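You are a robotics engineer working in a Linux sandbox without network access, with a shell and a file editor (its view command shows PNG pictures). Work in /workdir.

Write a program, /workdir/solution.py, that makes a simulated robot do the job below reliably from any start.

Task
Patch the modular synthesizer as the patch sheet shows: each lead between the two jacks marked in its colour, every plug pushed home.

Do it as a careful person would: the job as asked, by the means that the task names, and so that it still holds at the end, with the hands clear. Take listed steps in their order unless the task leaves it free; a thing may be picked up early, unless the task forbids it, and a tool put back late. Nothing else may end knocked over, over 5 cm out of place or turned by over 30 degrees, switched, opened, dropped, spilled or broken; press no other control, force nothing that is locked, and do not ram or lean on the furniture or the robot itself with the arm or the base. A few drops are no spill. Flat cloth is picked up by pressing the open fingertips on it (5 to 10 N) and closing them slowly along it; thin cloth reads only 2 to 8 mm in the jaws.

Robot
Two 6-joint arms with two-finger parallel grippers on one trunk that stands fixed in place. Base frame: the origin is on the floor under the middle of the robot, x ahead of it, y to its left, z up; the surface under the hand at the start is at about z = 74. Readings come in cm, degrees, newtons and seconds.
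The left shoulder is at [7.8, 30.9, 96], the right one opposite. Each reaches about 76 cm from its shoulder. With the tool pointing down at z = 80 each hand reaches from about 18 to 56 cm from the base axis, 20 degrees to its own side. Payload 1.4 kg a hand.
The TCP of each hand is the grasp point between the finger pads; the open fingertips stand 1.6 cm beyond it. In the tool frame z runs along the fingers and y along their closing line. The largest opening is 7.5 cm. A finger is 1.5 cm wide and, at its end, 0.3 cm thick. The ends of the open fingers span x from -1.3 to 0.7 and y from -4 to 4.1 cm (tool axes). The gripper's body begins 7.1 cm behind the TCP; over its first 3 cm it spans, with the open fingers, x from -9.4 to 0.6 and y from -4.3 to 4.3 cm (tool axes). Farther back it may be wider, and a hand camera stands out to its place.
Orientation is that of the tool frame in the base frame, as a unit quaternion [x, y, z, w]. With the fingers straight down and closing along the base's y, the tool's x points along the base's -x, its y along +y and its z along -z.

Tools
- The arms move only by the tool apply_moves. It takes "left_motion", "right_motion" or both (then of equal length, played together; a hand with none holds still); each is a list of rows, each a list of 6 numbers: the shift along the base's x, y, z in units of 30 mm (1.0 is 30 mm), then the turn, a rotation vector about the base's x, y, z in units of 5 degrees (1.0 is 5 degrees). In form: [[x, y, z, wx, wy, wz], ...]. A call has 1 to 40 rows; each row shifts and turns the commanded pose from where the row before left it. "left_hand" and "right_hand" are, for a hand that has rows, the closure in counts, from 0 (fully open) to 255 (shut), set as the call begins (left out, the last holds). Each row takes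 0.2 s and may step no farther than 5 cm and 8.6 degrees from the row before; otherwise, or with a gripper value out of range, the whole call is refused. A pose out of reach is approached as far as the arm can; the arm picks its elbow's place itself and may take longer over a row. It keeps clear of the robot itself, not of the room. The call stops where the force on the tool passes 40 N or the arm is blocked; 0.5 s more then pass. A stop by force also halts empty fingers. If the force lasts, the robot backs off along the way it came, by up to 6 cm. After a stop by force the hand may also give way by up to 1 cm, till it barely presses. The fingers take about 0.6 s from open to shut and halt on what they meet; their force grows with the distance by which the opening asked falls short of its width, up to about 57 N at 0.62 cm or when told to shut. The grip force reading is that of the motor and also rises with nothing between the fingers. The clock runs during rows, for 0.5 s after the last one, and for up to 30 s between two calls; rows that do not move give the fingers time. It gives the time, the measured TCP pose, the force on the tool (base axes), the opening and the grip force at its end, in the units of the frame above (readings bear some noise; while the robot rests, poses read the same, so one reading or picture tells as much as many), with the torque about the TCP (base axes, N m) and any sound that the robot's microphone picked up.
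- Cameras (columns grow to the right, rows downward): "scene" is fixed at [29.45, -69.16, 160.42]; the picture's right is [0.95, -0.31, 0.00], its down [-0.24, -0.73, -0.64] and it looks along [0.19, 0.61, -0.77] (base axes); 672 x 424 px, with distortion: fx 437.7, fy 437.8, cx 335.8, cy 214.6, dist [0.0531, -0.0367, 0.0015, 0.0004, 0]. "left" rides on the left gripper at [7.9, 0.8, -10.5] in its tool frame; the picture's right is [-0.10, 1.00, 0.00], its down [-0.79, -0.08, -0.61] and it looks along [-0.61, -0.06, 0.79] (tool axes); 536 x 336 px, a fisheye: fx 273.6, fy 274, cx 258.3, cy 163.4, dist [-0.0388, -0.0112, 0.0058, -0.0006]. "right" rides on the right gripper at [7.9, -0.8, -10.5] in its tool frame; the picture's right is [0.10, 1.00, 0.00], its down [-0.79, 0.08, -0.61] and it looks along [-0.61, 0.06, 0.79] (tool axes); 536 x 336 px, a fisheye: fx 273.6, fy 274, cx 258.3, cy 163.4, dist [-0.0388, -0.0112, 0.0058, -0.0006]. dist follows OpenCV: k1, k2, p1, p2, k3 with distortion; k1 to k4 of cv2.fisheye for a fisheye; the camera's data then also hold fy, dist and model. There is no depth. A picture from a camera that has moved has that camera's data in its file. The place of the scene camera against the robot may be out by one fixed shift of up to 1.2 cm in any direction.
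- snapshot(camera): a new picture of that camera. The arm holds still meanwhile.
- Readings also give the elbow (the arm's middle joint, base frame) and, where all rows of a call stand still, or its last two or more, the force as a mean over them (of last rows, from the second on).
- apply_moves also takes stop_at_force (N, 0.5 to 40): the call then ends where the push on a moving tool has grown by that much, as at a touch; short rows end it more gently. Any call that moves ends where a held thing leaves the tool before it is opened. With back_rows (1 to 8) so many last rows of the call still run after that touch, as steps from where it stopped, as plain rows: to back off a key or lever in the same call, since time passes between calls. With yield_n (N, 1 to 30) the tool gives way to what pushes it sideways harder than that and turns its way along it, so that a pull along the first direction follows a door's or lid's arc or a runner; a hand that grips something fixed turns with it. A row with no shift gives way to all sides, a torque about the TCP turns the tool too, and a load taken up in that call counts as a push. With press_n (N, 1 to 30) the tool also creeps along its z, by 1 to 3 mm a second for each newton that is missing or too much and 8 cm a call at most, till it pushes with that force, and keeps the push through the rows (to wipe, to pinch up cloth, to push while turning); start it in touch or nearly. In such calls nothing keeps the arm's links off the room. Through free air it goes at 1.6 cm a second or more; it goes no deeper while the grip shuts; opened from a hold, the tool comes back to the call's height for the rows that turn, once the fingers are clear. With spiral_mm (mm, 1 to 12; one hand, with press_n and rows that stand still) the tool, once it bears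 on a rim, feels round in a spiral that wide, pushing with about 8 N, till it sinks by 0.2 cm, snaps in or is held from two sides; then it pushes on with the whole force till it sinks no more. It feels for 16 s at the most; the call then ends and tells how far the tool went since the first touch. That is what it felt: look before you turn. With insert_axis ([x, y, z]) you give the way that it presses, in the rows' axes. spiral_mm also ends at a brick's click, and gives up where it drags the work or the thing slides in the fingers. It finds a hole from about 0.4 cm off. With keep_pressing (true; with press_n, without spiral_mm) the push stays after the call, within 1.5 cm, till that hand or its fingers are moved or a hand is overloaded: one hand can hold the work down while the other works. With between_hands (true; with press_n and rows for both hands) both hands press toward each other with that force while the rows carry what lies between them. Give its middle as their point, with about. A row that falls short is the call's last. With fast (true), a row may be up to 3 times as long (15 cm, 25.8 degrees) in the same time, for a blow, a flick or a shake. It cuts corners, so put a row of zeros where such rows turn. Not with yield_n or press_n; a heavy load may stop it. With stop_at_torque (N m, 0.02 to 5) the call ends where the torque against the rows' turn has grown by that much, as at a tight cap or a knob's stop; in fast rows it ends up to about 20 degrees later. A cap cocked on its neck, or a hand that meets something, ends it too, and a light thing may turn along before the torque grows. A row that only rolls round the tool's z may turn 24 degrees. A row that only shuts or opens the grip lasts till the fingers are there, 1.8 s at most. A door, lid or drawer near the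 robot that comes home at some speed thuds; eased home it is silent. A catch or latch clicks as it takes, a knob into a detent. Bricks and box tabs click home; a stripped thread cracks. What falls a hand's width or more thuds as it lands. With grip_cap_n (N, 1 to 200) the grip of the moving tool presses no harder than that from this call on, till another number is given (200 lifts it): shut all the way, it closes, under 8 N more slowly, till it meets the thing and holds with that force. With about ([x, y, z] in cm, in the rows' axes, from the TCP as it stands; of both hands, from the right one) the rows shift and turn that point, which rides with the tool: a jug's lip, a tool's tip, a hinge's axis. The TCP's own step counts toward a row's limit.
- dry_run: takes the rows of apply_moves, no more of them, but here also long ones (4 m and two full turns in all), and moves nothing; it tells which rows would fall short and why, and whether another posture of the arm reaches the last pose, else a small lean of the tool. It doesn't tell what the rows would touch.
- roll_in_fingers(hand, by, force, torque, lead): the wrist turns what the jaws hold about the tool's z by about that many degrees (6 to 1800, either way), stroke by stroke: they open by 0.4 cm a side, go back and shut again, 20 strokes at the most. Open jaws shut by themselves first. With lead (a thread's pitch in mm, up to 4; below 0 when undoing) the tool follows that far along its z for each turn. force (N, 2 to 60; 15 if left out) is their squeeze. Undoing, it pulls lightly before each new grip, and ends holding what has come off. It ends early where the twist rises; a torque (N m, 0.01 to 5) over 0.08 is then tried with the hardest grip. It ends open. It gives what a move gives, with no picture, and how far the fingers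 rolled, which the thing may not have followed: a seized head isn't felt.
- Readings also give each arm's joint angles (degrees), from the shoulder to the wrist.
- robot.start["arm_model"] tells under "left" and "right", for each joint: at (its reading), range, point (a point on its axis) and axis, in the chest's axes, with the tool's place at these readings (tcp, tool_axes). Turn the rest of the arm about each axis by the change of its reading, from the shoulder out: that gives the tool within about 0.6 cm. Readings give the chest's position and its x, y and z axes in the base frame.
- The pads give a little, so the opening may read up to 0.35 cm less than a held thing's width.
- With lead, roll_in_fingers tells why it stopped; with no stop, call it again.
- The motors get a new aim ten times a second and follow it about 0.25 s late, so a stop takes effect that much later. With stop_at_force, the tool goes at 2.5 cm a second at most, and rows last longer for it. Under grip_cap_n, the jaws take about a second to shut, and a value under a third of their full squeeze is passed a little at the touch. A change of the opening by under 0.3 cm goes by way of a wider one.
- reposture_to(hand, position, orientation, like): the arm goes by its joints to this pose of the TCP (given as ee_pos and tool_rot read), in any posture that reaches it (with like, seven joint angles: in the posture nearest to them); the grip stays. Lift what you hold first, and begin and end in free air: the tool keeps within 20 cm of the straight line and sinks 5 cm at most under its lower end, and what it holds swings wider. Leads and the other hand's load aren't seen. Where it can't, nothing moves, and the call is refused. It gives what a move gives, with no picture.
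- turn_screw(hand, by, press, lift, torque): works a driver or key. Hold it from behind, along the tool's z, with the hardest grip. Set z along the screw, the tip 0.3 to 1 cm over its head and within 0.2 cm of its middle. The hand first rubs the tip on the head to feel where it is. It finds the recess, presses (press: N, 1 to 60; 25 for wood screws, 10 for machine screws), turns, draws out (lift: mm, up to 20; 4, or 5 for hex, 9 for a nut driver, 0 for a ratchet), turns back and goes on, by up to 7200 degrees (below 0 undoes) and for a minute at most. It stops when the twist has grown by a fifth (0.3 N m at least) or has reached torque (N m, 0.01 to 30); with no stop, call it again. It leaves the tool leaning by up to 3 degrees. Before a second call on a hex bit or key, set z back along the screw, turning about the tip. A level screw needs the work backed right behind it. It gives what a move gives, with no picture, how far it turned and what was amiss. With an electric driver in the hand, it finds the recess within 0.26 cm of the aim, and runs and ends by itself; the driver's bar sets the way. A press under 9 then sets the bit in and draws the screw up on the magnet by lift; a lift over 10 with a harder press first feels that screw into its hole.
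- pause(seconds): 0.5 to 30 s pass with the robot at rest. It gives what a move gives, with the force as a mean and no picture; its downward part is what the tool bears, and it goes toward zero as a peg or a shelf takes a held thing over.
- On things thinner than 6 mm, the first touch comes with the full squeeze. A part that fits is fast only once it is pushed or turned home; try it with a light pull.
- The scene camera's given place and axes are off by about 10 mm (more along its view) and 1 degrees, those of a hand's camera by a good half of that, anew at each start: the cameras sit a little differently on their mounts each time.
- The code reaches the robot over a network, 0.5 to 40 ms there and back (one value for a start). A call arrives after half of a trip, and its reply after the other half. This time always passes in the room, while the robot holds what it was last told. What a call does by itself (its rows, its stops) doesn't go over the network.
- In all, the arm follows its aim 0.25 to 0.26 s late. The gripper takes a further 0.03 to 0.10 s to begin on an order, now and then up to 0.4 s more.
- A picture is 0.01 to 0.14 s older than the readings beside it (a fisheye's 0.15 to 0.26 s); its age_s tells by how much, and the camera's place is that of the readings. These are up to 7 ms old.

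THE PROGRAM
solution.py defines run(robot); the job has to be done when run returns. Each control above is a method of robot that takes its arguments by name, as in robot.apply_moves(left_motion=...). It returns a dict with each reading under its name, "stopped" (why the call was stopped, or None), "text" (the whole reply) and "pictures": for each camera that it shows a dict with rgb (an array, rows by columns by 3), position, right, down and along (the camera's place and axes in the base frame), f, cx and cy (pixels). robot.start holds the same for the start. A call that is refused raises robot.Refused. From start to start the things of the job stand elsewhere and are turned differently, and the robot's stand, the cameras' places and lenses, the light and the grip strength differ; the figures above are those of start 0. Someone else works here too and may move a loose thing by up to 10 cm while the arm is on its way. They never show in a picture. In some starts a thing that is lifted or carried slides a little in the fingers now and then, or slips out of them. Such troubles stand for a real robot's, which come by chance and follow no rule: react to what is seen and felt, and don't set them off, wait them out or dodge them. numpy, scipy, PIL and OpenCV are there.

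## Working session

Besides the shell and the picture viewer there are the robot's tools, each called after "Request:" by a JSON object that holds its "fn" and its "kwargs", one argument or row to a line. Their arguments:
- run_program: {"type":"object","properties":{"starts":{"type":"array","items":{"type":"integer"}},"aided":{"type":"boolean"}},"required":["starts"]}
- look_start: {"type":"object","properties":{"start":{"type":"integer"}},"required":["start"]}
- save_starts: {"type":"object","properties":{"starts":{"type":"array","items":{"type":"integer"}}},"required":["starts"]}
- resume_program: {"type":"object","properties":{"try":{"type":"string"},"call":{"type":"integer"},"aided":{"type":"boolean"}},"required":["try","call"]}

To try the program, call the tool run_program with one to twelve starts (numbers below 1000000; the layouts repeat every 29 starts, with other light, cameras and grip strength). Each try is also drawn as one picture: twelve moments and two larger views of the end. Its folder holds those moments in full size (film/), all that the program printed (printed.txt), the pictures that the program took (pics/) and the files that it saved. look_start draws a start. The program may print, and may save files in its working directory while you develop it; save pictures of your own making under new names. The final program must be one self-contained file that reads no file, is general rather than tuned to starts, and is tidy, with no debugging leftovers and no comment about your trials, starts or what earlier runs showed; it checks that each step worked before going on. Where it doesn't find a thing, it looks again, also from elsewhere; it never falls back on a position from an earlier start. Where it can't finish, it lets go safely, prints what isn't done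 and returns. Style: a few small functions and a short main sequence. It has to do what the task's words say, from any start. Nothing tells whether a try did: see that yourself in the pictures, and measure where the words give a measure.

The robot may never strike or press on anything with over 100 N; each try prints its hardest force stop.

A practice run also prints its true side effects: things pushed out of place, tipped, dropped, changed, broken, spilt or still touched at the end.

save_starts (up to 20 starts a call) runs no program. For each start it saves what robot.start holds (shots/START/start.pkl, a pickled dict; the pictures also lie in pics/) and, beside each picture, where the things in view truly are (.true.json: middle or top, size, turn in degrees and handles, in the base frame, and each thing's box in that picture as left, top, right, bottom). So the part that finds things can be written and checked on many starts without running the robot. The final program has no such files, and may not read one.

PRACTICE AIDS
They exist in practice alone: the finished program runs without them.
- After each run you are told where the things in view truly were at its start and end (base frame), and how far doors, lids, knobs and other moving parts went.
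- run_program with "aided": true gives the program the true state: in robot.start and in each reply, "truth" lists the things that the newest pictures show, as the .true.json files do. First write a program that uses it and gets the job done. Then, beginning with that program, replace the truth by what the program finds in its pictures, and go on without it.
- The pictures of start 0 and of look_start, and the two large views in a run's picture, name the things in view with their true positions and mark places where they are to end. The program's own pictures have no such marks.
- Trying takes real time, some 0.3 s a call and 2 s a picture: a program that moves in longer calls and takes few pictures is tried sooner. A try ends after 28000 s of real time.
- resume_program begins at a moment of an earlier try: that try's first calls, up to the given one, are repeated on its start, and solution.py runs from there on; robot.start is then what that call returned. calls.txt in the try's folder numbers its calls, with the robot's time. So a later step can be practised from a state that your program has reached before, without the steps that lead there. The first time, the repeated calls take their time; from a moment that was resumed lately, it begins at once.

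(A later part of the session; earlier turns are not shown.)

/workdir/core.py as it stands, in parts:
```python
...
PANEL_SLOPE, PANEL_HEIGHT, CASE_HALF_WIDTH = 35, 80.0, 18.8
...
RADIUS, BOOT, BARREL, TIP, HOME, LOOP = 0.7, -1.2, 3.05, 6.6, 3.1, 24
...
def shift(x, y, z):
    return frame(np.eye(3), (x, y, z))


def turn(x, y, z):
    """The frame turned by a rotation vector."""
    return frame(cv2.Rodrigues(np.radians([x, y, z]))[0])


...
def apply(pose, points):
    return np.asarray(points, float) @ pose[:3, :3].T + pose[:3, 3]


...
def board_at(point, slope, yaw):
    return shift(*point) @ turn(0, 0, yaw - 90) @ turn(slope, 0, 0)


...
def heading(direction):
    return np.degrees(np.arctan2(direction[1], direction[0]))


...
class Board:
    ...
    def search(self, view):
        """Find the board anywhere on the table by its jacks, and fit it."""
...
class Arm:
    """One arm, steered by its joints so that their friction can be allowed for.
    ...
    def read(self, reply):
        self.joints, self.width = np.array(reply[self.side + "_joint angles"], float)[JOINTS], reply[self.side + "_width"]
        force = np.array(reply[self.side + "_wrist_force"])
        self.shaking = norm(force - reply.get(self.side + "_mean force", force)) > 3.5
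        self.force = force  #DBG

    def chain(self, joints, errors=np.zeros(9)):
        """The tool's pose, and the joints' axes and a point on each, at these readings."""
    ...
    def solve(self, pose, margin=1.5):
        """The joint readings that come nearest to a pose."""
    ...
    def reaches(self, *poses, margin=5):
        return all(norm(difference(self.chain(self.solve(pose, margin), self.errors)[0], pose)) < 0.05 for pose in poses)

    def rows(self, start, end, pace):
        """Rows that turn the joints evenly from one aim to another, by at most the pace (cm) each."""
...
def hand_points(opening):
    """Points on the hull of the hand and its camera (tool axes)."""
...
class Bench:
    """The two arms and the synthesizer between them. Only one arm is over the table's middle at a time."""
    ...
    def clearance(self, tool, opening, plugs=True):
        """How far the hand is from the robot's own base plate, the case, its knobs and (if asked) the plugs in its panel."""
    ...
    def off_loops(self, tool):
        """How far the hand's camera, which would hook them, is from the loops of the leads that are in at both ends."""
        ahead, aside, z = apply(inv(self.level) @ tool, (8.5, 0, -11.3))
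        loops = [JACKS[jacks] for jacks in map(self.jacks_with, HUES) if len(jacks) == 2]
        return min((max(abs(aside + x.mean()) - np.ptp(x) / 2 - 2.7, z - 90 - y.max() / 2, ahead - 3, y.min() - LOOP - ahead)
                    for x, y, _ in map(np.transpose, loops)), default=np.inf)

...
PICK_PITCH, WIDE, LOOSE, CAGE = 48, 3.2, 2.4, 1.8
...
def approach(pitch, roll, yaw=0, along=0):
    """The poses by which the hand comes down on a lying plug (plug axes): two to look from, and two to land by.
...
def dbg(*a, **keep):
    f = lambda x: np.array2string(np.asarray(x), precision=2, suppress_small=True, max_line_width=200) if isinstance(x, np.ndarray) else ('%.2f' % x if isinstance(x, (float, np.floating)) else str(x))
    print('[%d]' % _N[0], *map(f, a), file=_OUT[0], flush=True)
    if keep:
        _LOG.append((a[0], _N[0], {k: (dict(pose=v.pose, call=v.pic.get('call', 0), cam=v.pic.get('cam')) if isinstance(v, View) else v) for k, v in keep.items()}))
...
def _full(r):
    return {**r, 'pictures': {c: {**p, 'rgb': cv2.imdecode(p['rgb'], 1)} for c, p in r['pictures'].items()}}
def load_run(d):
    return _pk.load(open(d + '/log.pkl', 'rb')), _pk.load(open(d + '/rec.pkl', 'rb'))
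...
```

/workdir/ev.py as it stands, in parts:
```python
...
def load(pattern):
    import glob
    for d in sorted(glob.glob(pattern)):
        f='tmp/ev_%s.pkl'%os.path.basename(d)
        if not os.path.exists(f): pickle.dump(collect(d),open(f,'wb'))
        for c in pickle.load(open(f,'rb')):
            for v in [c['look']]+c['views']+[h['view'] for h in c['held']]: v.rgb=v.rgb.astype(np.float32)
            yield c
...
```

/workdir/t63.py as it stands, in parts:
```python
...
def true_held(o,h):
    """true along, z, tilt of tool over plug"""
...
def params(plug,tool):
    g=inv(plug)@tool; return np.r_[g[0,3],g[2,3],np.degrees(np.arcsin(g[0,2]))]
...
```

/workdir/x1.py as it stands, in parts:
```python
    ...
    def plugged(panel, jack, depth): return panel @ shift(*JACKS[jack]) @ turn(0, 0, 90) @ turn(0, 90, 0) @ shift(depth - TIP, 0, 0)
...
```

```bash
cd /workdir && cat t31.py | head -30; cat > t72.py <<'E'
"""why is a plug not pickable: t72.py run call"""
from core import *
import core,sys,re
np.set_printoptions(suppress=True,linewidth=200,precision=1)
def bench_at(d,n,cache={}):
    if d not in cache: cache[d]=load_run(d)
    log,rec=cache[d]; L=open(d+'/dbg.txt').read()
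    class R: start=core._full(rec[0][2])
    b=Bench(R); b.panel=[l[2]['panel'] for l in log if l[0]=='panel' and l[1]<=n][-1]; b.level=b.panel@inv(board_at((0,0,PANEL_HEIGHT),PANEL_SLOPE,0))
    for a in b.arms:
        m=re.findall(r'\[(\d+)\] +errors %s \[([^\]]*)\]'%a.side,L); a.errors=np.array([[float(x) for x in r.split()] for k,r in m if int(k)<=n][-1])
    for k,c,j in re.findall(r'\[(\d+)\] HOME (\w+) (\d+)',L):
        if int(k)<=n: b.plugged[int(j)]=c; b.home.append(int(j))
    m=re.search(r'\[%d\] plan (.*)'%n,L); plug=None
    if m:
        v=[float(x) for x in re.findall(r'-?\d+\.?\d*',m[1])]; plug=shift(*apply(b.level,v[:3]))@turn(0,0,v[3])
    return b,plug
if __name__=='__main__':
  core.dbg=lambda *a,**k:None
  for a_ in sys.argv[1:]:
    d,n=a_.split(':'); b,plug=bench_at('runs/'+d,int(n)); print(a_,plug[:3,3],heading(plug[:,0]),b.panel[:2,3],heading(b.level[:,0]))
    for arm in b.arms:
      for yaw in (0,15,-15,30,-30):
        for roll in (0,10,-10):
            poses=approach(PICK_PITCH,roll,yaw,.3 if yaw else 0); T=[plug@p for p in poses]
            q=[arm.solve(t,0) for t in (T[0],T[-1])]
            print(arm.side,yaw,roll,'clear',np.array([b.clearance(t,WIDE+abs(yaw)/30) for t in T]),'loops',np.array([b.off_loops(t) for t in T]),'reach',[arm.reaches(t) for t in (T[0],T[-1])],q[0],q[1])
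E
python3 t72.py 032_start228:169; python3 -c "
from t72 import *
b,_=bench_at('runs/032_start228',169); print(b.left.limits.T, b.left.points)"
```

```text
"""clearance of the hand along the commanded paths of a run"""
from core import *
import sys,re
def paths(d):
    log,rec=load_run(d); start=_full(rec[0][2]) if False else None
    import core
    class R: start=core._full(rec[0][2])
    b=Bench(R); b.panel=[l[2]['panel'] for l in log if l[0]=='panel'][0]; b.level=b.panel@inv(board_at((0,0,80),35,0))
    errs={}
    for line in open(d+'/dbg.txt'):
        m=re.match(r'\[(\d+)\]\s+errors (\w+) \[(.*?)\]',line)
        if m: errs[int(m[1])]=(m[2],np.array(m[3].split(),float))
    A={'left':b.left,'right':b.right}
    for n,(k,kw,r) in enumerate(rec):
        if k=='apply_moves':
            side='left' if 'left_motion' in kw else 'right'; a=A[side]
            p=a.chain(a.joints)[0]; E=a.pose@inv(p); P=[a.pose]
            for row in np.array(kw[side+'_motion']):
                p=frame(turn(*row[3:]*5)[:3,:3]@p[:3,:3],p[:3,3]+row[:3]*3); P.append(p)
            e0=inv(a.chain(a.joints)[0])@a.pose; a.read(r); e1=inv(P[-1])@a.pose
            N=len(P)-1
            yield n,b,a,[P[0]]+[q@nudge(difference(e0,np.eye(4))*(1-i/N)+difference(e1,np.eye(4))*i/N) for i,q in enumerate(P[1:],1)]
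        elif k=='reposture_to': A[kw['hand']].read(r)
        if n in errs: A[errs[n][0]].errors=errs[n][1]
if __name__=='__main__':
  for d in sys.argv[1:]:
    print(d)
    for n,b,a,P in paths(d):
        kn=[]
        for t in P:
032_start228:169 [ 49.2 -17.7  75.6] -40.25 [49.1  9. ] 6.939725386031814
left 0 0 clear [3.4 2.2 1.5 1.4] loops [ 1.1 -0.6  0.4  0.4] reach [True, True] [49.4 62.7 40.4 47.5 95.7  7.8] [49.3 68.9 58.1  5.9 97.8  5.8]
left 0 10 clear [4.4 3.4 2.5 2.3] loops [0.8 0.4 0.8 0.6] reach [False, True] [ 54.2  69.6  27.6  55.4 106.5   7.1] [ 52.   70.5  54.7   8.5 106.5   0.4]
left 0 -10 clear [2.2 1.1 0.6 0.8] loops [ 0.8 -1.6 -0.1  0.1] reach [True, True] [44.6 59.8 47.1 42.5 84.6  8.6] [46.5 67.9 60.7  3.2 89.2 11.4]
left 15 0 clear [5.9 3.8 2.7 2.4] loops [6.2 5.  3.7 3.7] reach [False, True] [ 54.9  84.2  24.   88.  111.9  40.6] [ 52.   73.   49.   13.9 110.6  18.4]
left 15 10 clear [6.7 4.9 3.6 2.9] loops [7.9 5.9 4.1 3.9] reach [False, True] [ 59.1  89.2  24.   88.  122.2  40.9] [ 54.6  75.9  44.2  15.7 119.4  12.9]
left 15 -10 clear [4.6 2.7 2.  1.8] loops [4.2 3.9 3.2 3.4] reach [False, True] [ 50.3  78.3  24.   72.7 101.1  40.5] [ 49.3  70.8  52.7  11.9 101.8  23.6]
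left -15 0 clear [ 1.6  1.3  0.4 -0.1] loops [ 1.1 -3.8 -1.7 -1.7] reach [False, True] [ 43.1  72.8  24.   60.2  77.5 -24.5] [46.3 69.7 56.5  6.7 84.5 -6.2]
left -15 10 clear [3.1 2.2 1.9 1.3] loops [ 2.6 -2.7 -1.2 -1.4] reach [False, True] [ 47.9  75.8  24.   66.6  88.6 -24.8] [ 49.1  70.5  53.4  10.5  93.3 -11.6]
left -15 -10 clear [-0.1 -0.4 -0.6 -0.6] loops [-0.9 -4.8 -2.2 -2. ] reach [False, True] [ 38.4  71.   27.   54.8  66.5 -24. ] [43.6 69.5 58.7  2.7 75.9 -0.4]
left 30 0 clear [8.  5.5 3.6 3.2] loops [16.4 11.3  7.4  7.4] reach [False, False] [ 57.5  97.3  24.   88.  120.1  74.4] [ 54.3  83.8  25.6  32.7 122.2  32.7]
left 30 10 clear [8.8 6.2 4.2 3.6] loops [18.  12.2  7.7  7.5] reach [False, False] [ 61.3 101.7  24.   88.  129.7  77.4] [ 56.7  89.   24.   35.7 131.2  27.5]
left 30 -10 clear [6.5 4.5 3.2 2.8] loops [14.4 10.1  6.8  7. ] reach [False, True] [ 53.3  93.8  24.   88.  110.   72. ] [ 51.6  78.4  34.8  28.7 112.9  37.2]
left -30 0 clear [ 1.6 -2.  -0.3 -0.8] loops [ 1.1 -4.5 -3.1 -3.1] reach [False, True] [ 39.   90.8  24.   88.   64.9 -57.3] [ 43.6  72.8  49.4  13.5  71.6 -18.8]
left -30 10 clear [ 3.3 -1.2  0.3  0.3] loops [ 3.9 -3.7 -2.6 -2.8] reach [False, True] [ 43.5  90.3  24.   88.   75.7 -55.9] [ 46.4  73.2  46.1  18.5  80.7 -23.8]
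left -30 -10 clear [-0.2 -1.4 -1.6 -2.2] loops [ 2.6 -3.5 -3.5 -3.3] reach [False, True] [ 34.7  92.8  24.   88.   54.2 -58.6] [ 41.   73.2  51.7   8.   62.8 -12.9]
right 0 0 clear [3.4 2.2 1.5 1.4] loops [ 1.1 -0.6  0.4  0.4] reach [True, True] [ 27.7  30.3  95.8  41.7 116.7  65.1] [ 26.7  42.9 106.3   7.2 131.9  57.7]
right 0 10 clear [4.4 3.4 2.5 2.3] loops [0.8 0.4 0.8 0.6] reach [True, True] [ 24.9  20.5 112.6  24.9 112.   63.5] [ 25.1  39.  116.5  -7.6 127.6  58.4]
right 0 -10 clear [2.2 1.1 0.6 0.8] loops [ 0.8 -1.6 -0.1  0.1] reach [True, True] [ 30.   42.6  75.9  59.6 120.5  67.2] [ 28.1  48.2  94.7  22.9 136.   57.8]
right 15 0 clear [5.9 3.8 2.7 2.4] loops [6.2 5.  3.7 3.7] reach [True, True] [ 21.3  18.8 114.4  20.4 103.8  27.7] [ 24.1  39.  117.1 -11.9 123.   38.2]
right 15 10 clear [6.7 4.9 3.6 2.9] loops [7.9 5.9 4.1 3.9] reach [True, True] [ 17.4  12.1 128.9   3.9  97.4  27. ] [ 22.3  37.4 125.6 -26.8 118.4  39.9]
right 15 -10 clear [4.6 2.7 2.  1.8] loops [4.2 3.9 3.2 3.4] reach [True, True] [ 24.5  28.1  98.1  36.8 109.2  29.1] [ 25.8  42.2 107.1   3.4 127.5  37.1]
right -15 0 clear [ 1.6  1.3  0.4 -0.1] loops [ 1.1 -3.8 -1.7 -1.7] reach [True, True] [ 28.3  49.6  62.6  73.1 118.7 100.7] [ 27.3  49.8  90.8  31.2 136.3  79.1]
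right -15 10 clear [3.1 2.2 1.9 1.3] loops [ 2.6 -2.7 -1.2 -1.4] reach [True, True] [ 25.9  35.5  85.7  53.8 114.8  98. ] [ 25.8  43.5 103.1  15.5 132.1  78.4]
right -15 -10 clear [-0.1 -0.4 -0.6 -0.6] loops [-0.9 -4.8 -2.2 -2. ] reach [False, True] [ 30.2  75.   24.   88.  121.9 103.4] [ 28.6  57.7  76.2  48.4 140.1  80.7]
right 30 0 clear [8.  5.5 3.6 3.2] loops [16.4 11.3  7.4  7.4] reach [True, True] [ 11.9  16.1 118.7  15.5  84.8  -6.5] [ 20.8  36.9 124.1 -24.4 111.2  22.2]
right 30 10 clear [8.8 6.2 4.2 3.6] loops [18.  12.2  7.7  7.5] reach [True, True] [  6.8  11.8 131.8  -0.9  76.6  -7.1] [ 18.7  37.2 131.6 -40.1 106.3  24.7]
right 30 -10 clear [6.5 4.5 3.2 2.8] loops [14.4 10.1  6.8  7. ] reach [True, True] [ 16.3  23.6 103.6  31.2  92.   -5.1] [ 22.8  38.4 115.1  -8.8 116.1  20.6]
right -30 0 clear [ 1.6 -2.  -0.3 -0.8] loops [ 1.1 -4.5 -3.1 -3.1] reach [False, True] [ 25.8  81.4  24.   88.  113.6 118. ] [ 27.3  59.6  71.   57.6 136.4 101.4]
right -30 10 clear [ 3.3 -1.2  0.3  0.3] loops [ 3.9 -3.7 -2.6 -2.8] reach [False, True] [ 23.3  54.1  51.5  83.  109.4 118. ] [ 25.9  50.5  86.9  40.2 132.5  99.1]
right -30 -10 clear [-0.2 -1.4 -1.6 -2.2] loops [ 2.6 -3.5 -3.5 -3.3] reach [False, True] [ 27.5  95.3  24.   88.  116.2 118. ] [ 28.5  71.8  49.6  78.5 139.8 104.5]
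[[-148.  -88.   24.  -88.    2. -118.]
 [ 173.  118.  175.   88.  178.  118.]] [[  6.   30.   91.9]
 [  7.8  29.2  96. ]
 [  9.7  28.3 122.3]
 [ 32.4  18.  126. ]
 [ 36.1  16.3 118.6]
 [ 32.5  18.  115.1]]
```

```bash
cd /workdir && cp tmp/held.pkl tmp/held_old.pkl && (time python3 t62.py runs/032_start*) 2>&1 | tail -4 && cp tmp/held.pkl tmp/held32.pkl && cat > t73.py <<'E'
"""in-hand result against the elbow at the grasp"""
from t63 import *
import core
D=pickle.load(open('tmp/held_old.pkl','rb'))+pickle.load(open('tmp/held32.pkl','rb'))
C={}; rows=[]
for o in D:
    p=o['picks'][-1]; h=o['held'][0]; q=true_held(o,h)
    if q is None or len(o['picks'])<2: continue
    if o['d'] not in C: C={o['d']:pickle.load(open(o['d']+'/rec.pkl','rb'))}
    rec=C[o['d']]; s=h['e']['v']['cam']; n=p['n']
    el=[rec[k][2][s+'_joint angles'][3] for k in (n-3,n-1,n+3)]
    prior=params(p['e']['plug'],o['grip']); est=params(h['e']['plug'],h['e']['tool']); tr=params(q,h['e']['tool'])
    g=inv(p['e']['plug'])@o['grip']
    rows.append((o['d'][5:],o['colour'],h['n'],s[0],*el,heading(g[:,2]),p['e']['plug'][2,3],*prior,*est,*tr,h['e']['width']))
A=np.array([r[4:] for r in rows]); pickle.dump(rows,open('tmp/rows73.pkl','wb'))
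for lo,hi in ((0,35),(35,45),(45,55),(55,70),(70,90),(90,180)):
    m=(A[:,2]>=lo)&(A[:,2]<hi); print(lo,hi,m.sum(),'true',A[m,11:14].mean(0),A[m,11:14].std(0),'prior z',A[m,6].mean().round(2))
for r,a in sorted(zip(rows,A),key=lambda x:x[1][2]):
    if a[2]<48 or a[13]<46 or a[12]>1.25: print('%-14s %-7s %4d %s'%r[:4],'elbow',a[:3].round(),'yaw %3.0f plugz %.1f'%tuple(a[3:5]),'prior',a[5:8].round(1),'est',a[8:11].round(1),'true',a[11:14].round(1),a[14])
E
python3 t73.py
```

```text
real	0m14.239s
user	0m10.559s
sys	0m1.629s
0 35 4 true [ 1.05  1.16 37.77] [ 0.13  0.18 11.67] prior z 1.05
35 45 0 true [nan nan nan] [nan nan nan] prior z nan
45 55 9 true [ 0.17  1.09 48.18] [0.23 0.21 1.79] prior z 1.04
55 70 11 true [ 0.3   1.1  47.81] [0.27 0.21 0.55] prior z 1.12
70 90 34 true [ 0.47  0.91 48.15] [0.39 0.09 1.15] prior z 1.05
90 180 308 true [ 0.48  0.9  48.73] [0.41 0.16 2.03] prior z 0.94
030_start94    purple    78 l elbow [28. 22. 20.] yaw -16 plugz 76.1 prior [ 0.7  1.1 47.3] est [ 1.2  0.9 48.6] true [ 1.1  0.9 48.5] 1.3
032_start94    purple    96 l elbow [32. 27. 25.] yaw -16 plugz 76.1 prior [ 0.4  1.1 46.5] est [ 0.9  1.4 51.1] true [ 1.2  1.1 31. ] 1.29
032_start210   purple    92 l elbow [30. 22. 25.] yaw -15 plugz 76.1 prior [ 0.2  1.1 46.9] est [ 0.9  1.2 47.5] true [ 0.9  1.4 22.1] 1.31
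029_start8     purple   141 l elbow [26. 20. 31.] yaw  -4 plugz 76.7 prior [ 0.3  1.  49.9] est [ 1.  1. 49.] true [ 0.9  1.1 49.5] 1.27
030_start27    purple    91 l elbow [30. 43. 54.] yaw  -1 plugz 76.2 prior [-0.2  1.2 47.2] est [ 0.2  1.5 48.2] true [ 0.1  1.5 47.4] 1.24
029_start93    purple   105 l elbow [37. 41. 54.] yaw  -1 plugz 76.1 prior [ 0.2  1.6 47.7] est [ 0.6  1.4 48.2] true [ 0.3  1.4 48.2] 1.31
030_start21    purple   112 l elbow [41. 46. 58.] yaw  -0 plugz 76.3 prior [ 0.3  1.5 49.4] est [ 0.6  1.4 47.9] true [ 0.4  1.4 47.6] 1.25
032_start202   purple   100 l elbow [45. 49. 60.] yaw  -1 plugz 76.2 prior [ 0.3  1.4 46.6] est [ 0.4  1.5 48.4] true [ 0.1  1.5 47.8] 1.28
030_start26    blue     198 l elbow [61. 72. 82.] yaw  15 plugz 75.6 prior [ 0.6  1.  46.6] est [ 0.7  1.  47.9] true [ 0.5  1.  45.7] 1.29
032_start94    blue     238 r elbow [89. 90. 90.] yaw  56 plugz 75.0 prior [ 1.1  2.  18.3] est [-0.   1.5 51.1] true [-0.2  1.4 51.3] 1.27
032_start210   red      403 l elbow [107. 111. 117.] yaw   0 plugz 76.0 prior [-0.   0.6 51.1] est [ 0.2  0.9 48.4] true [ 0.3  1.4 48.1] 1.27
032_start210   yellow    62 l elbow [111. 115. 120.] yaw   0 plugz 76.0 prior [ 0.1  0.8 50.7] est [ 0.3  1.  48.6] true [ 0.1  1.3 47.9] 1.31
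029_start8     yellow    24 l elbow [114. 125. 134.] yaw -15 plugz 75.7 prior [ 0.3  0.7 48.7] est [ 0.8  0.9 47.2] true [ 0.3  0.9 45.5] 1.27/workdir/t73.py:17: RuntimeWarning: Mean of empty slice.
  m=(A[:,2]>=lo)&(A[:,2]<hi); print(lo,hi,m.sum(),'true',A[m,11:14].mean(0),A[m,11:14].std(0),'prior z',A[m,6].mean().round(2))
numpy/_core/_methods.py:136: RuntimeWarning: invalid value encountered in divide
  ret = um.true_divide(
numpy/_core/_methods.py:222: RuntimeWarning: Degrees of freedom <= 0 for slice
  ret = _var(a, axis=axis, dtype=dtype, out=out, ddof=ddof,
numpy/_core/_methods.py:180: RuntimeWarning: invalid value encountered in divide
  arrmean = um.true_divide(arrmean, div, out=arrmean,
numpy/_core/_methods.py:211: RuntimeWarning: invalid value encountered in divide
  ret = um.true_divide(
numpy/_core/_methods.py:144: RuntimeWarning: invalid value encountered in scalar divide
  ret = ret.dtype.type(ret / rcount)
```

```bash
cd /workdir && for a in "032_start202 90 100" "030_start21 102 112" "029_start93 95 105" "030_start27 81 91" "032_start94 84 96"; do set -- $a; echo $1; awk -v a=$2 -v b=$3 '{n=substr($1,2,length($1)-2)+0; if(n>=a&&n<=b) print}' runs/$1/dbg.txt | grep -v "errors\|marks\|spot\|flanks\|lookout" | sed 's/  */ /g' | cut -c1-260; done
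```

```text
032_start202
[90] plan [ 6.6 -41.14 75.6 ] -4.64 [(336, 'right', 5, 35, (0, 0)), (253, 'right', 6, 20, (0, 0)), (305, 'left', 5, 0, (0, 0)), (237, 'left', 6, 0, (0, 0))]
[91] move right 15 [ 24.87 -52.04 99.93] err [-0.13 -0.04 -0.07] [ 0.08 0.42 -0.15] dq [-87.81 -15.59 17.4 1.46 -8.17 -61.93] qerr [-0.09 0.19 0. 0.14 0.27 0.03] F [ 5.2 -4.2 2.4] w 7.52
[92] move left 33 [ 37.88 -15.94 84.64] err [-0.81 -0.02 -0.96] [ 0.82 0.45 -0.49] dq [ 0.01 -8.28 17.89 -31.05 0.03 0.16] qerr [ 0.76 -0.02 2.01 -0.95 0.12 0.27] F [ 7.1 -14.4 0.6] w 3.20
[93] plug 0.97 [ 44.73 -16.68 76.4 ] [-0.01 -1.67 -0. ] -3.63
[94] move left 5 [ 42.78 -16.64 82.31] err [-0.21 -0.07 0.41] [-0.52 0.16 -0.15] dq [ -1.9 3.44 2.9 -14.68 6.99 -3.76] qerr [ 0.1 -0.94 0.9 -0.22 -0.39 0.16] F [ 0.1 -2.7 2.4] w 3.20
[95] plug 0.85 [ 44.66 -16.46 76.18] [-0.01 -2.25 -0. ] -3.34
[96] move left 8 [ 44.37 -16.65 77.4 ] err [-0.19 -0.19 0.43] [-0.45 -0. -0.19] dq [-0. 1.94 0.47 -2.42 -0. -0. ] qerr [ 0.2 -0.7 0.42 0.01 -0.19 0.18] F [ 1.5 -0.9 3.1] w 3.20
[97] move left 3 [ 44.84 -16.7 77.6 ] err [ 0.28 -0.24 0.92] [-1.06 -0.69 0.09] dq [-0.2 1.04 -0.38 -0.39 0.19 -0.18] qerr [-0.1 -1.04 0.38 -0.61 0.01 -0.02] F [-1.1 2.5 3. ] w 1.79
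[98] poise 0
[99] move left 29 [33.22 12.28 89.34] err [ 0.22 0.3 -0.23] [ 1.16 -0.64 0.08] dq [-1.54 5.32 -0.76 -4.48 0.17 -1.53] qerr [-0.02 0.19 0.13 -0.34 1.31 0.21] F [-6.9 3.3 -1.6] w 1.28
[100] held 0.96 True 1.28 [ 0.41 -0.02 1.52] [48.38 0.41] tip [-4.33 0.54 -0.43]
[100] try 2
030_start21
[102] move right 10 [ 24.97 -52.01 100.01] err [-0.03 -0.01 0.01] [ 0.24 0.46 -0.01] dq [-61.93 1.85 -4.34 7.6 -4.65 -36.93] qerr [ 0.03 0.45 -0.56 0.6 0.15 0.03] F [-5.9 5.7 -4.2] w 7.52
[104] move left 39 [ 33.46 -22.02 87.08] err [-0.32 -0.78 1.48] [-1.4 -0.6 -0.45] dq [ 0. -0.65 20.88 -19.4 0.01 0.08] qerr [ 0.6 -0.16 -2.56 1.24 0.04 0.15] F [ 1.9 -5.6 1.4] w 3.17
[105] plug 0.93 [ 37.84 -25.9 76.39] [-0. -0.42 -0. ] -48.42
[106] move left 5 [ 36.64 -24.79 82.24] err [-0.03 -0.2 0.35] [ 0.02 -0.07 0.18] dq [ -1.06 4.84 5.81 -18.68 1.93 -2.13] qerr [ 0.16 0.46 -1.71 1.28 0.27 0.23] F [ 0.6 -2.7 2.4] w 3.17
[107] plug 0.90 [ 37.86 -25.96 76.32] [-0.01 0.17 0. ] -48.48
[108] move left 9 [ 37.9 -26.04 77.79] err [ 0.11 -0.16 0.68] [-0.31 -0.21 0.25] dq [-0. 2.04 0.26 -2.29 -0. -0. ] qerr [ 0.02 -0.47 -0.48 0.61 0.24 0.14] F [-0.7 -0.2 2.8] w 3.17
[109] move left 4 [ 38.02 -26.22 77.8 ] err [ 0.23 -0.33 0.99] [-0.98 -0.38 0.06] dq [-0.02 0.83 0.49 -0.97 -0.24 -0.14] qerr [-0.08 -0.73 -0.29 -0.03 -0.06 0.04] F [-0.3 -1.9 2.8] w 1.79
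[110] poise 0
[111] move left 30 [35.06 9.34 89.41] err [ 0.29 0.04 -0.17] [ 0.32 -0.62 0.13] dq [-1.68 5. -0.89 -4.01 0.18 -1.67] qerr [-0.05 0.23 -0.14 -0.44 0.6 0.14] F [-6.9 2.9 -1.9] w 1.25
[112] held 0.96 True 1.25 [ 0.58 -0.02 1.37] [47.92 -0.5 ] tip [-4.58 0.06 -0.16]
[112] try 4
029_start93
[95] plan [ 11.62 -41.12 75.6 ] 2.49 [(315, 'left', 5, 0, (0, 0)), (250, 'left', 6, 0, (0, 0)), (336, 'right', 5, 25, (0, 0)), (251, 'right', 6, 5, (0, 0))]
[96] move right 13 [ 24.81 -51.97 100.04] err [-0.19 0.03 0.04] [ 0.08 0.07 -0.3 ] dq [-94.05 -4.58 3.04 3.64 -9. -68.15] qerr [-0.25 -0.22 0.16 0.16 -0. 0.05] F [ 4.1 -3.7 2.5] w 7.49
[97] move left 34 [ 36.41 -16.63 86.33] err [-0.64 -0.44 0.73] [-0.94 -0.45 -0.48] dq [ 0.02 -5.98 31.61 -21.14 0.03 0.35] qerr [ 0.79 -1.91 2.19 -1.16 0.01 0.36] F [ 2.4 -5.5 1.8] w 3.20
[98] plug 0.97 [ 43.13 -16.65 76.24] [-0. -0.89 -0. ] 2.82
[99] move left 5 [ 41.05 -16.76 82.1 ] err [-0.32 -0.03 0.36] [-0.11 0.28 -0.38] dq [ -1.9 5.58 2.27 -13.56 7.74 -4.33] qerr [ 0.2 -0.98 1.03 -0.04 -0.34 -0.07] F [-1.5 0.8 2.9] w 3.20
[100] plug 0.92 [ 43.08 -16.27 76.1 ] [-0.01 -1.16 -0. ] 2.73
[101] move left 9 [ 42.7 -16.72 77.54] err [-0.28 -0.44 0.64] [-0.92 -0.23 -0.12] dq [-0. 1.87 0.54 -2.4 -0. -0. ] qerr [ 0.41 -0.85 0.33 -0.05 -0.1 0.52] F [ 0.9 -1.1 2.7] w 3.20
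[102] move left 4 [ 43.22 -16.7 77.7 ] err [ 0.25 -0.42 1.1 ] [-1.21 -0.81 -0.14] dq [-0.41 1.18 -0.28 -0.33 0.1 -0.52] qerr [ 0.01 -1.18 0.28 -0.67 -0. -0.18] F [-1.1 1.6 2.3] w 1.81
[103] poise 0
[104] move left 31 [27.08 13. 89.44] err [ 0.28 0.21 -0.14] [ 0.91 -1.1 -0.14] dq [-1.93 5.49 0.04 -5.42 0.2 -1.92] qerr [ 0.11 -0.11 0.19 -0.56 1.34 0.12] F [ 0.7 -1.9 2.9] w 1.31
[105] held 0.87 True 1.31 [ 0.6 -0.05 1.42] [48.22 -1.67] tip [-4.46 0.29 -0.08]
[105] try 4
030_start27
[81] plan [ 0.72 -42.17 75.6 ] -0.05 [(309, 'left', 5, 0, (0, 0)), (240, 'left', 6, 0, (0, 0)), (350, 'right', 5, 45, (0, 0)), (266, 'right', 6, 30, (0, 0))]
[82] move right 15 [ 24.73 -52.13 100. ] err [-0.27 -0.13 0. ] [-0.2 -0.03 -0.39] dq [-84.19 -23.99 29.27 -2.11 -7.51 -58.08] qerr [-0.51 -0.31 0.33 -0.19 0.11 -0.12] F [ 4.2 -5.3 3.3] w 7.51
[83] move left 35 [ 36.67 -16.98 84.76] err [-0.74 -0.12 -0.84] [ 0.99 0.72 -0.68] dq [ 0.02 8.43 1.99 -8.49 0.03 0.48] qerr [ 0.69 0.96 -0.19 0.48 -0.13 0.05] F [-5.3 10. -1.5] w 3.17
[84] plug 0.95 [ 43.2 -17.06 75.68] [ 0. -0.83 0. ] 0.13
[85] move left 5 [ 41.16 -16.97 80.68] err [-0.29 0.1 -0.51] [0.07 0.63 0.15] dq [ -2.07 -0.55 11.7 -19.89 7.47 -4.28] qerr [ 0.07 0.05 0.8 -0.21 -0.37 0.48] F [ 7.6 -13.7 -1.3] w 3.17
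[86] plug 0.90 [ 42.98 -17.05 76.16] [ 0.01 -0.94 0. ] 0.29
[87] move left 9 [ 42.82 -17.12 77.29] err [-0.06 -0.07 0.34] [-0.45 -0.04 -0.19] dq [-0. 1.83 0.6 -2.43 -0. -0. ] qerr [ 0.02 -0.79 0.87 -0.53 -0.25 -0.06] F [0.6 1.7 2.6] w 3.17
[88] move left 3 [ 42.87 -17.2 77.39] err [-0.01 -0.15 0.74] [-0.54 -0.09 -0.19] dq [-0.02 1.13 -0.85 0.17 0.25 0.07] qerr [ 0.02 -1.03 0.45 0.03 -0.25 -0.07] F [-3.9 10.9 2.7] w 1.78
[89] poise 0
[90] move left 29 [39.12 12.63 89.43] err [ 0.4 0.05 -0.15] [ 0.76 -1.02 0.01] dq [-1.15 5.4 -2.07 -3.28 0.13 -1.14] qerr [ 0.13 0.24 -0.33 -0.54 1.09 0.26] F [-8.7 3. -1.3] w 1.24
[91] held 0.91 True 1.24 [ 0.19 -0.01 1.53] [48.23 0.08] tip [-4.16 0.2 0.1 ]
[91] try 2
032_start94
[84] plan [ 0.89 -41.23 75.6 ] -2.09 [(316, 'left', 5, 0, (0, -15)), (257, 'left', 6, -10, (0, -15)), (347, 'right', 5, 50, (0, 0)), (263, 'right', 6, 35, (0, 0))]
[85] move right 13 [ 24.84 -51.99 100.18] err [-0.16 0.01 0.18] [-0.04 0.1 -0.4 ] dq [-72.93 -15.33 18.21 5.49 -8.31 -46.73] qerr [-0.17 -0.17 -0.21 0.41 0.11 0.23] F [ 4.5 -5.2 2.9] w 7.50
[86] move left 34 [ 42.13 -17.15 85. ] err [-0.47 0.26 -0.59] [ 1.03 0.72 -0.06] dq [ 0.01 -5.83 4.69 -34. 0.03 0.1 ] qerr [ 0.24 -0.02 1.01 0.3 0.09 0.17] F [ 5.7 -7.9 -0.2] w 3.69
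[88] plug 0.90 [ 47.44 -21.41 76.47] [-0. 1.04 0. ] -2.30
[89] move left 5 [ 45.52 -19.6 80.88] err [-0.76 0.61 -1.08] [ 1.37 1.36 -0.31] dq [ 0.25 9.88 -6. -8.79 7.76 4.52] qerr [ 0.15 -1.48 1.5 -1.21 -0.36 0.08] F [-2.7 6.2 2.4] w 3.69
[90] plug 0.90 [ 47.48 -21.83 76.11] [-0.02 -0.05 -0. ] -1.60
[91] move left 8 [ 47.84 -22.06 77.19] err [ 0.1 -0.58 0.29] [-1.65 -1.13 -0.06] dq [ 0. 1.72 0. -2.31 0. 0.01] qerr [ 0.23 -0.9 0.2 -3.19 0.16 0.12] F [ 4.9 -6.7 2.9] w 3.69
[92] move left 6 [ 48.19 -22.06 77.18] err [ 0.45 -0.58 0.58] [-1.93 -1.82 -0.19] dq [-0.23 1.23 -0.2 2.84 -0.16 -0.12] qerr [ 0.03 -1.53 1.3 -4.54 0.26 -0.48] F [ 5.2 -9.9 2.8] w 1.80
[93] poise 0
[95] move left 41 [42.5 7.84 89.34] err [ 0.36 0.3 -0.23] [ 0.91 -0.93 -0.13] dq [-1.14 5.65 -3.15 -2.33 0.07 -1.15] qerr [-0.09 0.1 0.05 -0.56 1.24 -0.15] F [-10.5 4.3 -1.7] w 1.29
[96] held 0.46 True 1.29 [ 0.88 -0.05 1.35] [51.08 -0.39] tip [-4.83 0.53 -0.56]
[96] try 2
```

```bash
cd /workdir && cat > t74.py <<'E'
"""best share of the first two in-hand views"""
import re,glob,numpy as np
S=[]
for d in sorted(glob.glob('runs/032_start*')):
    cur=[]
    for l in open(d+'/dbg.txt'):
        w=l.split()
        if len(w)>2 and w[1]=='poise': cur=[]; 
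        if len(w)>2 and w[1]=='held':
            cur.append(float(w[2]))
            if len(cur)==2: S.append((max(cur),d[5:],w[0],*cur))
for s in sorted(S)[:14]: print(s)
print(len(S))
E
python3 t74.py; grep -l "robot's body" runs/0*/dbg.txt; grep -h -o "the arm would meet[^;]*\|the arm can't[^;]*" runs/0[23]*/dbg.txt | sort | uniq -c; cat > t75.py <<'E'
"""hand near the robot's own body"""
from t72 import *
import glob
core.dbg=lambda *a,**k:None
rows=[]
for d in sorted(glob.glob('runs/03[02]_start*')+glob.glob('runs/029_start*')):
    rec=pickle.load(open(d+'/rec.pkl','rb')) if 0 else core._pk.load(open(d+'/rec.pkl','rb'))
    class R: start=core._full(rec[0][2])
    A={s:Arm(R,s) for s in ('left','right')}
    for n,(k,kw,r) in enumerate(rec):
        if k!='apply_moves': continue
        s='left' if 'left_motion' in kw else 'right'; a=A[s]; a.read(r); t=a.chain(a.joints)[0]
        P=apply(t,hand_points(3)); cam=apply(t,(7.9,0,-10.5)); ax=a.points[0]
        rows.append((norm(cam[:2]-ax[:2]),d[5:],n,s,cam.round(1),a.joints,"body" in r['text'],norm(P[:,:2]-ax[:2],axis=1).min().round(1)))
for r in sorted(rows,key=lambda r:r[0])[:400]:
    if r[4][2]<95 or r[6]: print('%.1f'%r[0],*r[1:])
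print([r for r in rows if r[6]])
E
python3 t75.py | head -40
```

```text
(0.46, '032_start94', '[98]', 0.46, 0.43)
(0.59, '032_start210', '[94]', 0.59, 0.56)
(0.64, '032_start202', '[385]', 0.64, 0.64)
(0.64, '032_start24', '[394]', 0.62, 0.64)
(0.72, '032_start205', '[553]', 0.67, 0.72)
(0.72, '032_start213', '[368]', 0.7, 0.72)
(0.76, '032_start229', '[112]', 0.76, 0.75)
(0.77, '032_start94', '[240]', 0.77, 0.68)
(0.8, '032_start104', '[97]', 0.8, 0.51)
(0.8, '032_start229', '[84]', 0.8, 0.75)
(0.8, '032_start230', '[63]', 0.63, 0.8)
(0.81, '032_start213', '[413]', 0.8, 0.81)
(0.82, '032_start94', '[158]', 0.82, 0.79)
(0.83, '032_start104', '[348]', 0.78, 0.83)
145
runs/017_start0/dbg.txt
runs/017_start1/dbg.txt
runs/017_start4/dbg.txt
runs/018_start2/dbg.txt
runs/032_start205/dbg.txt
      6 the arm can't take that pose from this posture
      3 the arm would meet the robot's body
11.2 032_start205 442 left [15.6 36.  90.6] [-29.9 -19.4 152.8  16.7  90.3  -1.8] False 8.4
11.4 032_start205 430 left [15.6 36.1 90.7] [-30.  -19.3 152.4  17.   90.3  -2. ] False 8.4
11.4 032_start205 418 left [15.6 36.2 90.5] [-30.4 -18.8 152.6  16.4  89.9  -2.4] False 8.4
11.9 032_start205 542 left [16.6 35.3 91.4] [-24.2 -16.4 149.3  19.8  96.6   0.7] False 9.1
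12.1 030_start15 371 left [17.3 34.5 90.4] [-12.5 -21.2 153.6  14.7  84.7 -11.7] False 8.3
12.5 030_start19 347 left [18.  33.6 90.1] [-10.8 -18.9 153.   13.4  81.  -10.8] False 8.8
12.9 029_start14 347 left [18.7 32.  90.4] [ -6.7 -14.3 150.   14.6  90.5  -2.2] False 10.0
14.2 032_start205 432 left [18.6 36.4 86.3] [-27.7  -8.2 156.3  -3.7  94.3   2.9] True 11.0
14.3 032_start205 444 left [18.7 36.5 86.2] [-28.4  -7.5 156.1  -3.9  93.4   3. ] True 11.1
14.3 032_start205 433 left [18.7 36.5 86.3] [-27.8  -8.2 156.3  -4.   94.3   3. ] False 11.1
14.3 032_start205 33 left [18.5 22.9 93.5] [ 19.   -0.3 135.8  33.9  92.9  13.7] False 11.0
14.3 032_start205 445 left [18.8 36.5 86.2] [-28.3  -7.4 156.1  -4.2  93.5   3. ] False 11.2
14.3 032_start205 34 left [18.5 22.9 93.5] [ 19.2  -0.4 135.9  33.7  92.7  13.7] False 11.0
14.4 029_start89 34 left [18.5 22.7 93.6] [ 19.3  -0.5 135.5  34.2  93.1  14.3] False 11.1
14.5 029_start89 33 left [18.5 22.8 93.6] [ 19.2  -0.3 135.4  34.2  93.2  14.2] False 11.2
14.7 032_start205 420 left [18.9 37.  86.2] [-29.3  -6.5 155.3  -4.3  92.1   2. ] True 11.6
14.7 032_start205 421 left [19.  37.  86.1] [-29.3  -6.2 155.3  -4.6  92.2   2.2] False 11.6
14.8 032_start205 35 left [19.  22.8 92.7] [ 18.8   1.5 135.9  31.5  93.   13.7] False 11.5
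14.9 029_start89 35 left [19.  22.7 92.8] [ 19.    1.4 135.5  32.   93.5  14.3] False 11.6
15.1 030_start24 449 left [19.9 35.9 90.7] [-24.4  -5.9 143.5  16.6  92.9   3.4] False 12.1
15.1 032_start205 36 left [19.4 22.9 92.6] [ 18.7   3.  134.9  31.7  93.   13.1] False 11.9
15.4 029_start89 36 left [19.6 22.7 92.2] [ 18.6   3.6 135.   30.5  93.4  13.6] False 12.2
15.5 032_start205 37 left [19.7 22.8 92.1] [ 18.5   4.2 134.9  30.3  93.   13.2] False 12.2
15.5 029_start93 64 left [20.6 24.8 93.2] [ 12.5   3.4 132.8  33.4  92.    9.9] False 12.5
15.5 029_start93 65 left [20.6 24.7 93.2] [ 12.7   3.3 132.9  33.3  91.8  10.2] False 12.5
15.5 029_start93 33 left [21.1 33.4 93.4] [ -6.    3.3 132.5  33.8  88.6  -9.1] False 12.5
15.5 032_start205 544 left [20.3 36.1 85.3] [-23.4  -2.4 154.5  -7.3 101.    5.9] False 12.1
15.5 030_start15 373 left [21.5 30.5 84.2] [ -4.2  -5.3 160.6 -18.   97.2   6.4] False 12.0
15.5 029_start93 34 left [21.2 33.4 93.4] [ -6.1   3.2 132.5  33.7  88.6  -9.1] False 12.5
15.6 032_start205 39 left [19.8 22.7 91.8] [ 18.5   5.  134.9  29.7  92.7  13.1] False 12.3
15.6 032_start205 40 left [19.8 22.7 91.8] [ 18.5   5.  134.9  29.7  92.7  13.1] False 12.3
15.6 029_start89 38 left [19.7 22.7 91.9] [ 18.6   4.4 135.   29.8  93.1  13.6] False 12.3
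15.6 029_start89 39 left [19.7 22.7 91.9] [ 18.6   4.4 135.   29.8  93.   13.6] False 12.3
15.6 032_start205 44 left [21.1 34.2 90.5] [-16.7  -7.7 144.6  13.4  93.1   2.8] False 12.6
15.7 029_start89 37 left [19.9 22.7 91.8] [ 18.4   4.6 135.   29.3  93.3  13.6] False 12.4
15.7 032_start205 38 left [20.  22.8 91.7] [ 18.4   5.1 134.9  29.1  93.   13.1] False 12.5
15.7 032_start24 384 left [20.4 36.3 90.6] [-24.9  -4.4 142.3  16.2  93.2   3.4] False 12.7
16.0 029_start93 35 left [21.6 33.4 92.7] [ -5.9   5.  132.5  31.7  88.4  -9.1] False 13.0
16.0 029_start93 66 left [21.1 24.7 92.5] [ 12.4   5.  132.8  31.3  91.9  10.2] False 12.9
16.1 030_start19 349 left [22.1 30.  84.1] [ -3.6  -3.1 159.2 -18.3  92.3   5.7] False 12.6
```

```bash
cd /workdir && python3 t72.py 032_start205:417 | grep -v right; python3 -c "
from t72 import *
core.dbg=lambda *a,**k:None
b,_=bench_at('runs/032_start205',419); print(b.left.errors)
log,rec=load_run('runs/032_start205')
for n in (418,420,432,542,544,546):
    b.left.read(rec[n][2]); 
    for t in (b.left.pose,b.left.chain(b.left.joints)[0]):
        P=apply(t,hand_points(3.7)); i=np.maximum(P[:,0]-16.5,P[:,2]-87).argmin(); print(n,b.clearance(t,3.7).round(1),P[i],hand_points(3.7)[i],end=' | ')
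    print()
"
```

```text
032_start205:417 [33.  43.8 75.6] 59.06 [30.6 14.4] -5.060569677045888
left 0 0 clear [2.9 0.8 1.2 0.4] loops [-1.2 -3.1 -1.9 -1.9] reach [True, True] [-13.8 -10.9 145.7  23.7 111.6  40.5] [-15.4  20.4 159.  -37.1 122.   31.9]
left 0 10 clear [ 1.6 -0.5  0.4 -0.6] loops [-1.5 -3.7 -2.2 -2. ] reach [True, True] [ -6.5   0.4 135.7  32.6 119.6  46.3] [-10.9  21.6 152.4 -24.4 130.1  31.8]
left 0 -10 clear [2.3 1.8 1.6 0.8] loops [-1.5 -2.4 -1.6 -1.7] reach [True, True] [-23.8 -20.7 154.5  16.1 100.6  34.5] [-20.7  21.  164.6 -49.9 113.   32.7]
left 15 0 clear [ 2.8 -1.4 -2.4 -2.9] loops [-1.  -3.5 -2.9 -2.9] reach [True, True] [ -8.3   6.2 128.1  41.8 119.8  79.7] [-11.9  21.7 149.9 -17.4 131.8  51.6]
left 15 10 clear [ 0.3 -1.4 -3.2 -2.9] loops [ 1.3 -2.2 -3.2 -3. ] reach [True, True] [ -3.2  18.3 116.9  52.6 125.3  86. ] [ -8.2  25.8 142.3  -4.8 139.   53.3]
left 15 -10 clear [ 2.9 -2.3 -1.4 -2.7] loops [ 0.3 -3.8 -2.6 -2.7] reach [True, True] [-15.3  -4.9 138.3  32.2 112.3  73.2] [-16.5  18.7 156.6 -28.9 123.7  50.8]
left -15 0 clear [2.2 0.5 2.7 2.3] loops [1.2 1.2 0.6 0.6] reach [True, True] [-30.3 -18.9 152.4  16.2  90.   -2.4] [-22.2  21.4 163.9 -50.8 107.4  13.9]
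left -15 10 clear [3.4 1.9 1.5 1.5] loops [0.3 0.5 0.3 0.4] reach [True, True] [-19.6 -11.  144.4  22.9 102.    3.5] [-16.7  19.5 158.3 -37.1 116.6  12.8]
left -15 -10 clear [-0.2 -0.8  1.3  1.6] loops [2.3 1.8 0.9 0.7] reach [True, True] [-43.6 -22.6 158.9  10.   75.2  -8.8] [-28.4  26.  168.3 -65.2  97.3  15.8]
left 30 0 clear [-0.8 -3.2 -3.1 -4.6] loops [ 8.6  2.9 -1.5 -1.5] reach [True, True] [ -9.8  21.9 108.3  61.8 117.8 111.7] [-10.   25.8 138.4   6.  137.   74.2]
left 30 10 clear [-2.5 -4.6 -4.9 -5.4] loops [10.8  4.1 -1.  -1.2] reach [False, True] [ -5.4  34.2  95.9  73.4 122.1 118. ] [ -6.8  32.2 129.6  19.8 143.3  78.6]
left 30 -10 clear [ 3.1 -1.3 -2.9 -3. ] loops [ 6.   1.4 -2.2 -1.9] reach [True, True] [-15.6  10.7 119.4  51.3 111.9 104.5] [-14.   20.1 146.4  -5.9 129.7  71.2]
left -30 0 clear [ 2.2 -1.8  0.6  0.6] loops [10.8  6.8  3.6  3.6] reach [True, True] [-46.  -11.2 146.   22.7  69.  -43.3] [-30.1  22.1 165.8 -55.9  90.6  -1.9]
left -30 10 clear [4.9 0.2 1.3 1. ] loops [9.5 6.  3.3 3.4] reach [True, True] [-34.4  -8.5 140.1  27.5  82.  -35.8] [-23.7  17.7 161.1 -41.3 100.9  -3.4]
left -30 -10 clear [-1.3 -2.9  0.1  0.2] loops [11.9  7.4  3.9  3.7] reach [True, True] [-58.2  -8.7 149.7  19.   55.4 -52.1] [-36.9  29.6 169.  -71.5  79.7   0.5]
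[ 2.1 -0.1  0.7 -0.6  0.2  2.7  0.9  0.7  0.4]
418 2.2 [14.2 37.4 89.2] [ 10.    2.5 -10. ] | 418 2.0 [15.4 33.3 89. ] [ 10.   -2.5 -10. ] | 
420 0.2 [16.1 37.1 87.2] [ 10.    2.5 -13. ] | 420 -0.1 [16.4 38.4 84.6] [ 10.    2.5 -10. ] | 
432 0.3 [15.9 36.5 87.3] [ 10.    2.5 -13. ] | 432 -0.4 [16.1 37.8 84.8] [ 10.    2.5 -10. ] | 
542 2.9 [17.5 32.2 89.9] [ 10.   -2.5 -10. ] | 542 2.8 [16.3 32.5 89.8] [ 10.   -2.5 -10. ] | 
544 1.0 [17.5 35.9 86.4] [ 10.    2.5 -13. ] | 544 -0.2 [16.3 36.3 86.3] [ 10.    2.5 -13. ] | 
546 2.4 [18.9 35.3 80. ] [ 10.    2.5 -13. ] | 546 1.2 [17.7 35.7 79.9] [ 10.    2.5 -13. ] | 
```

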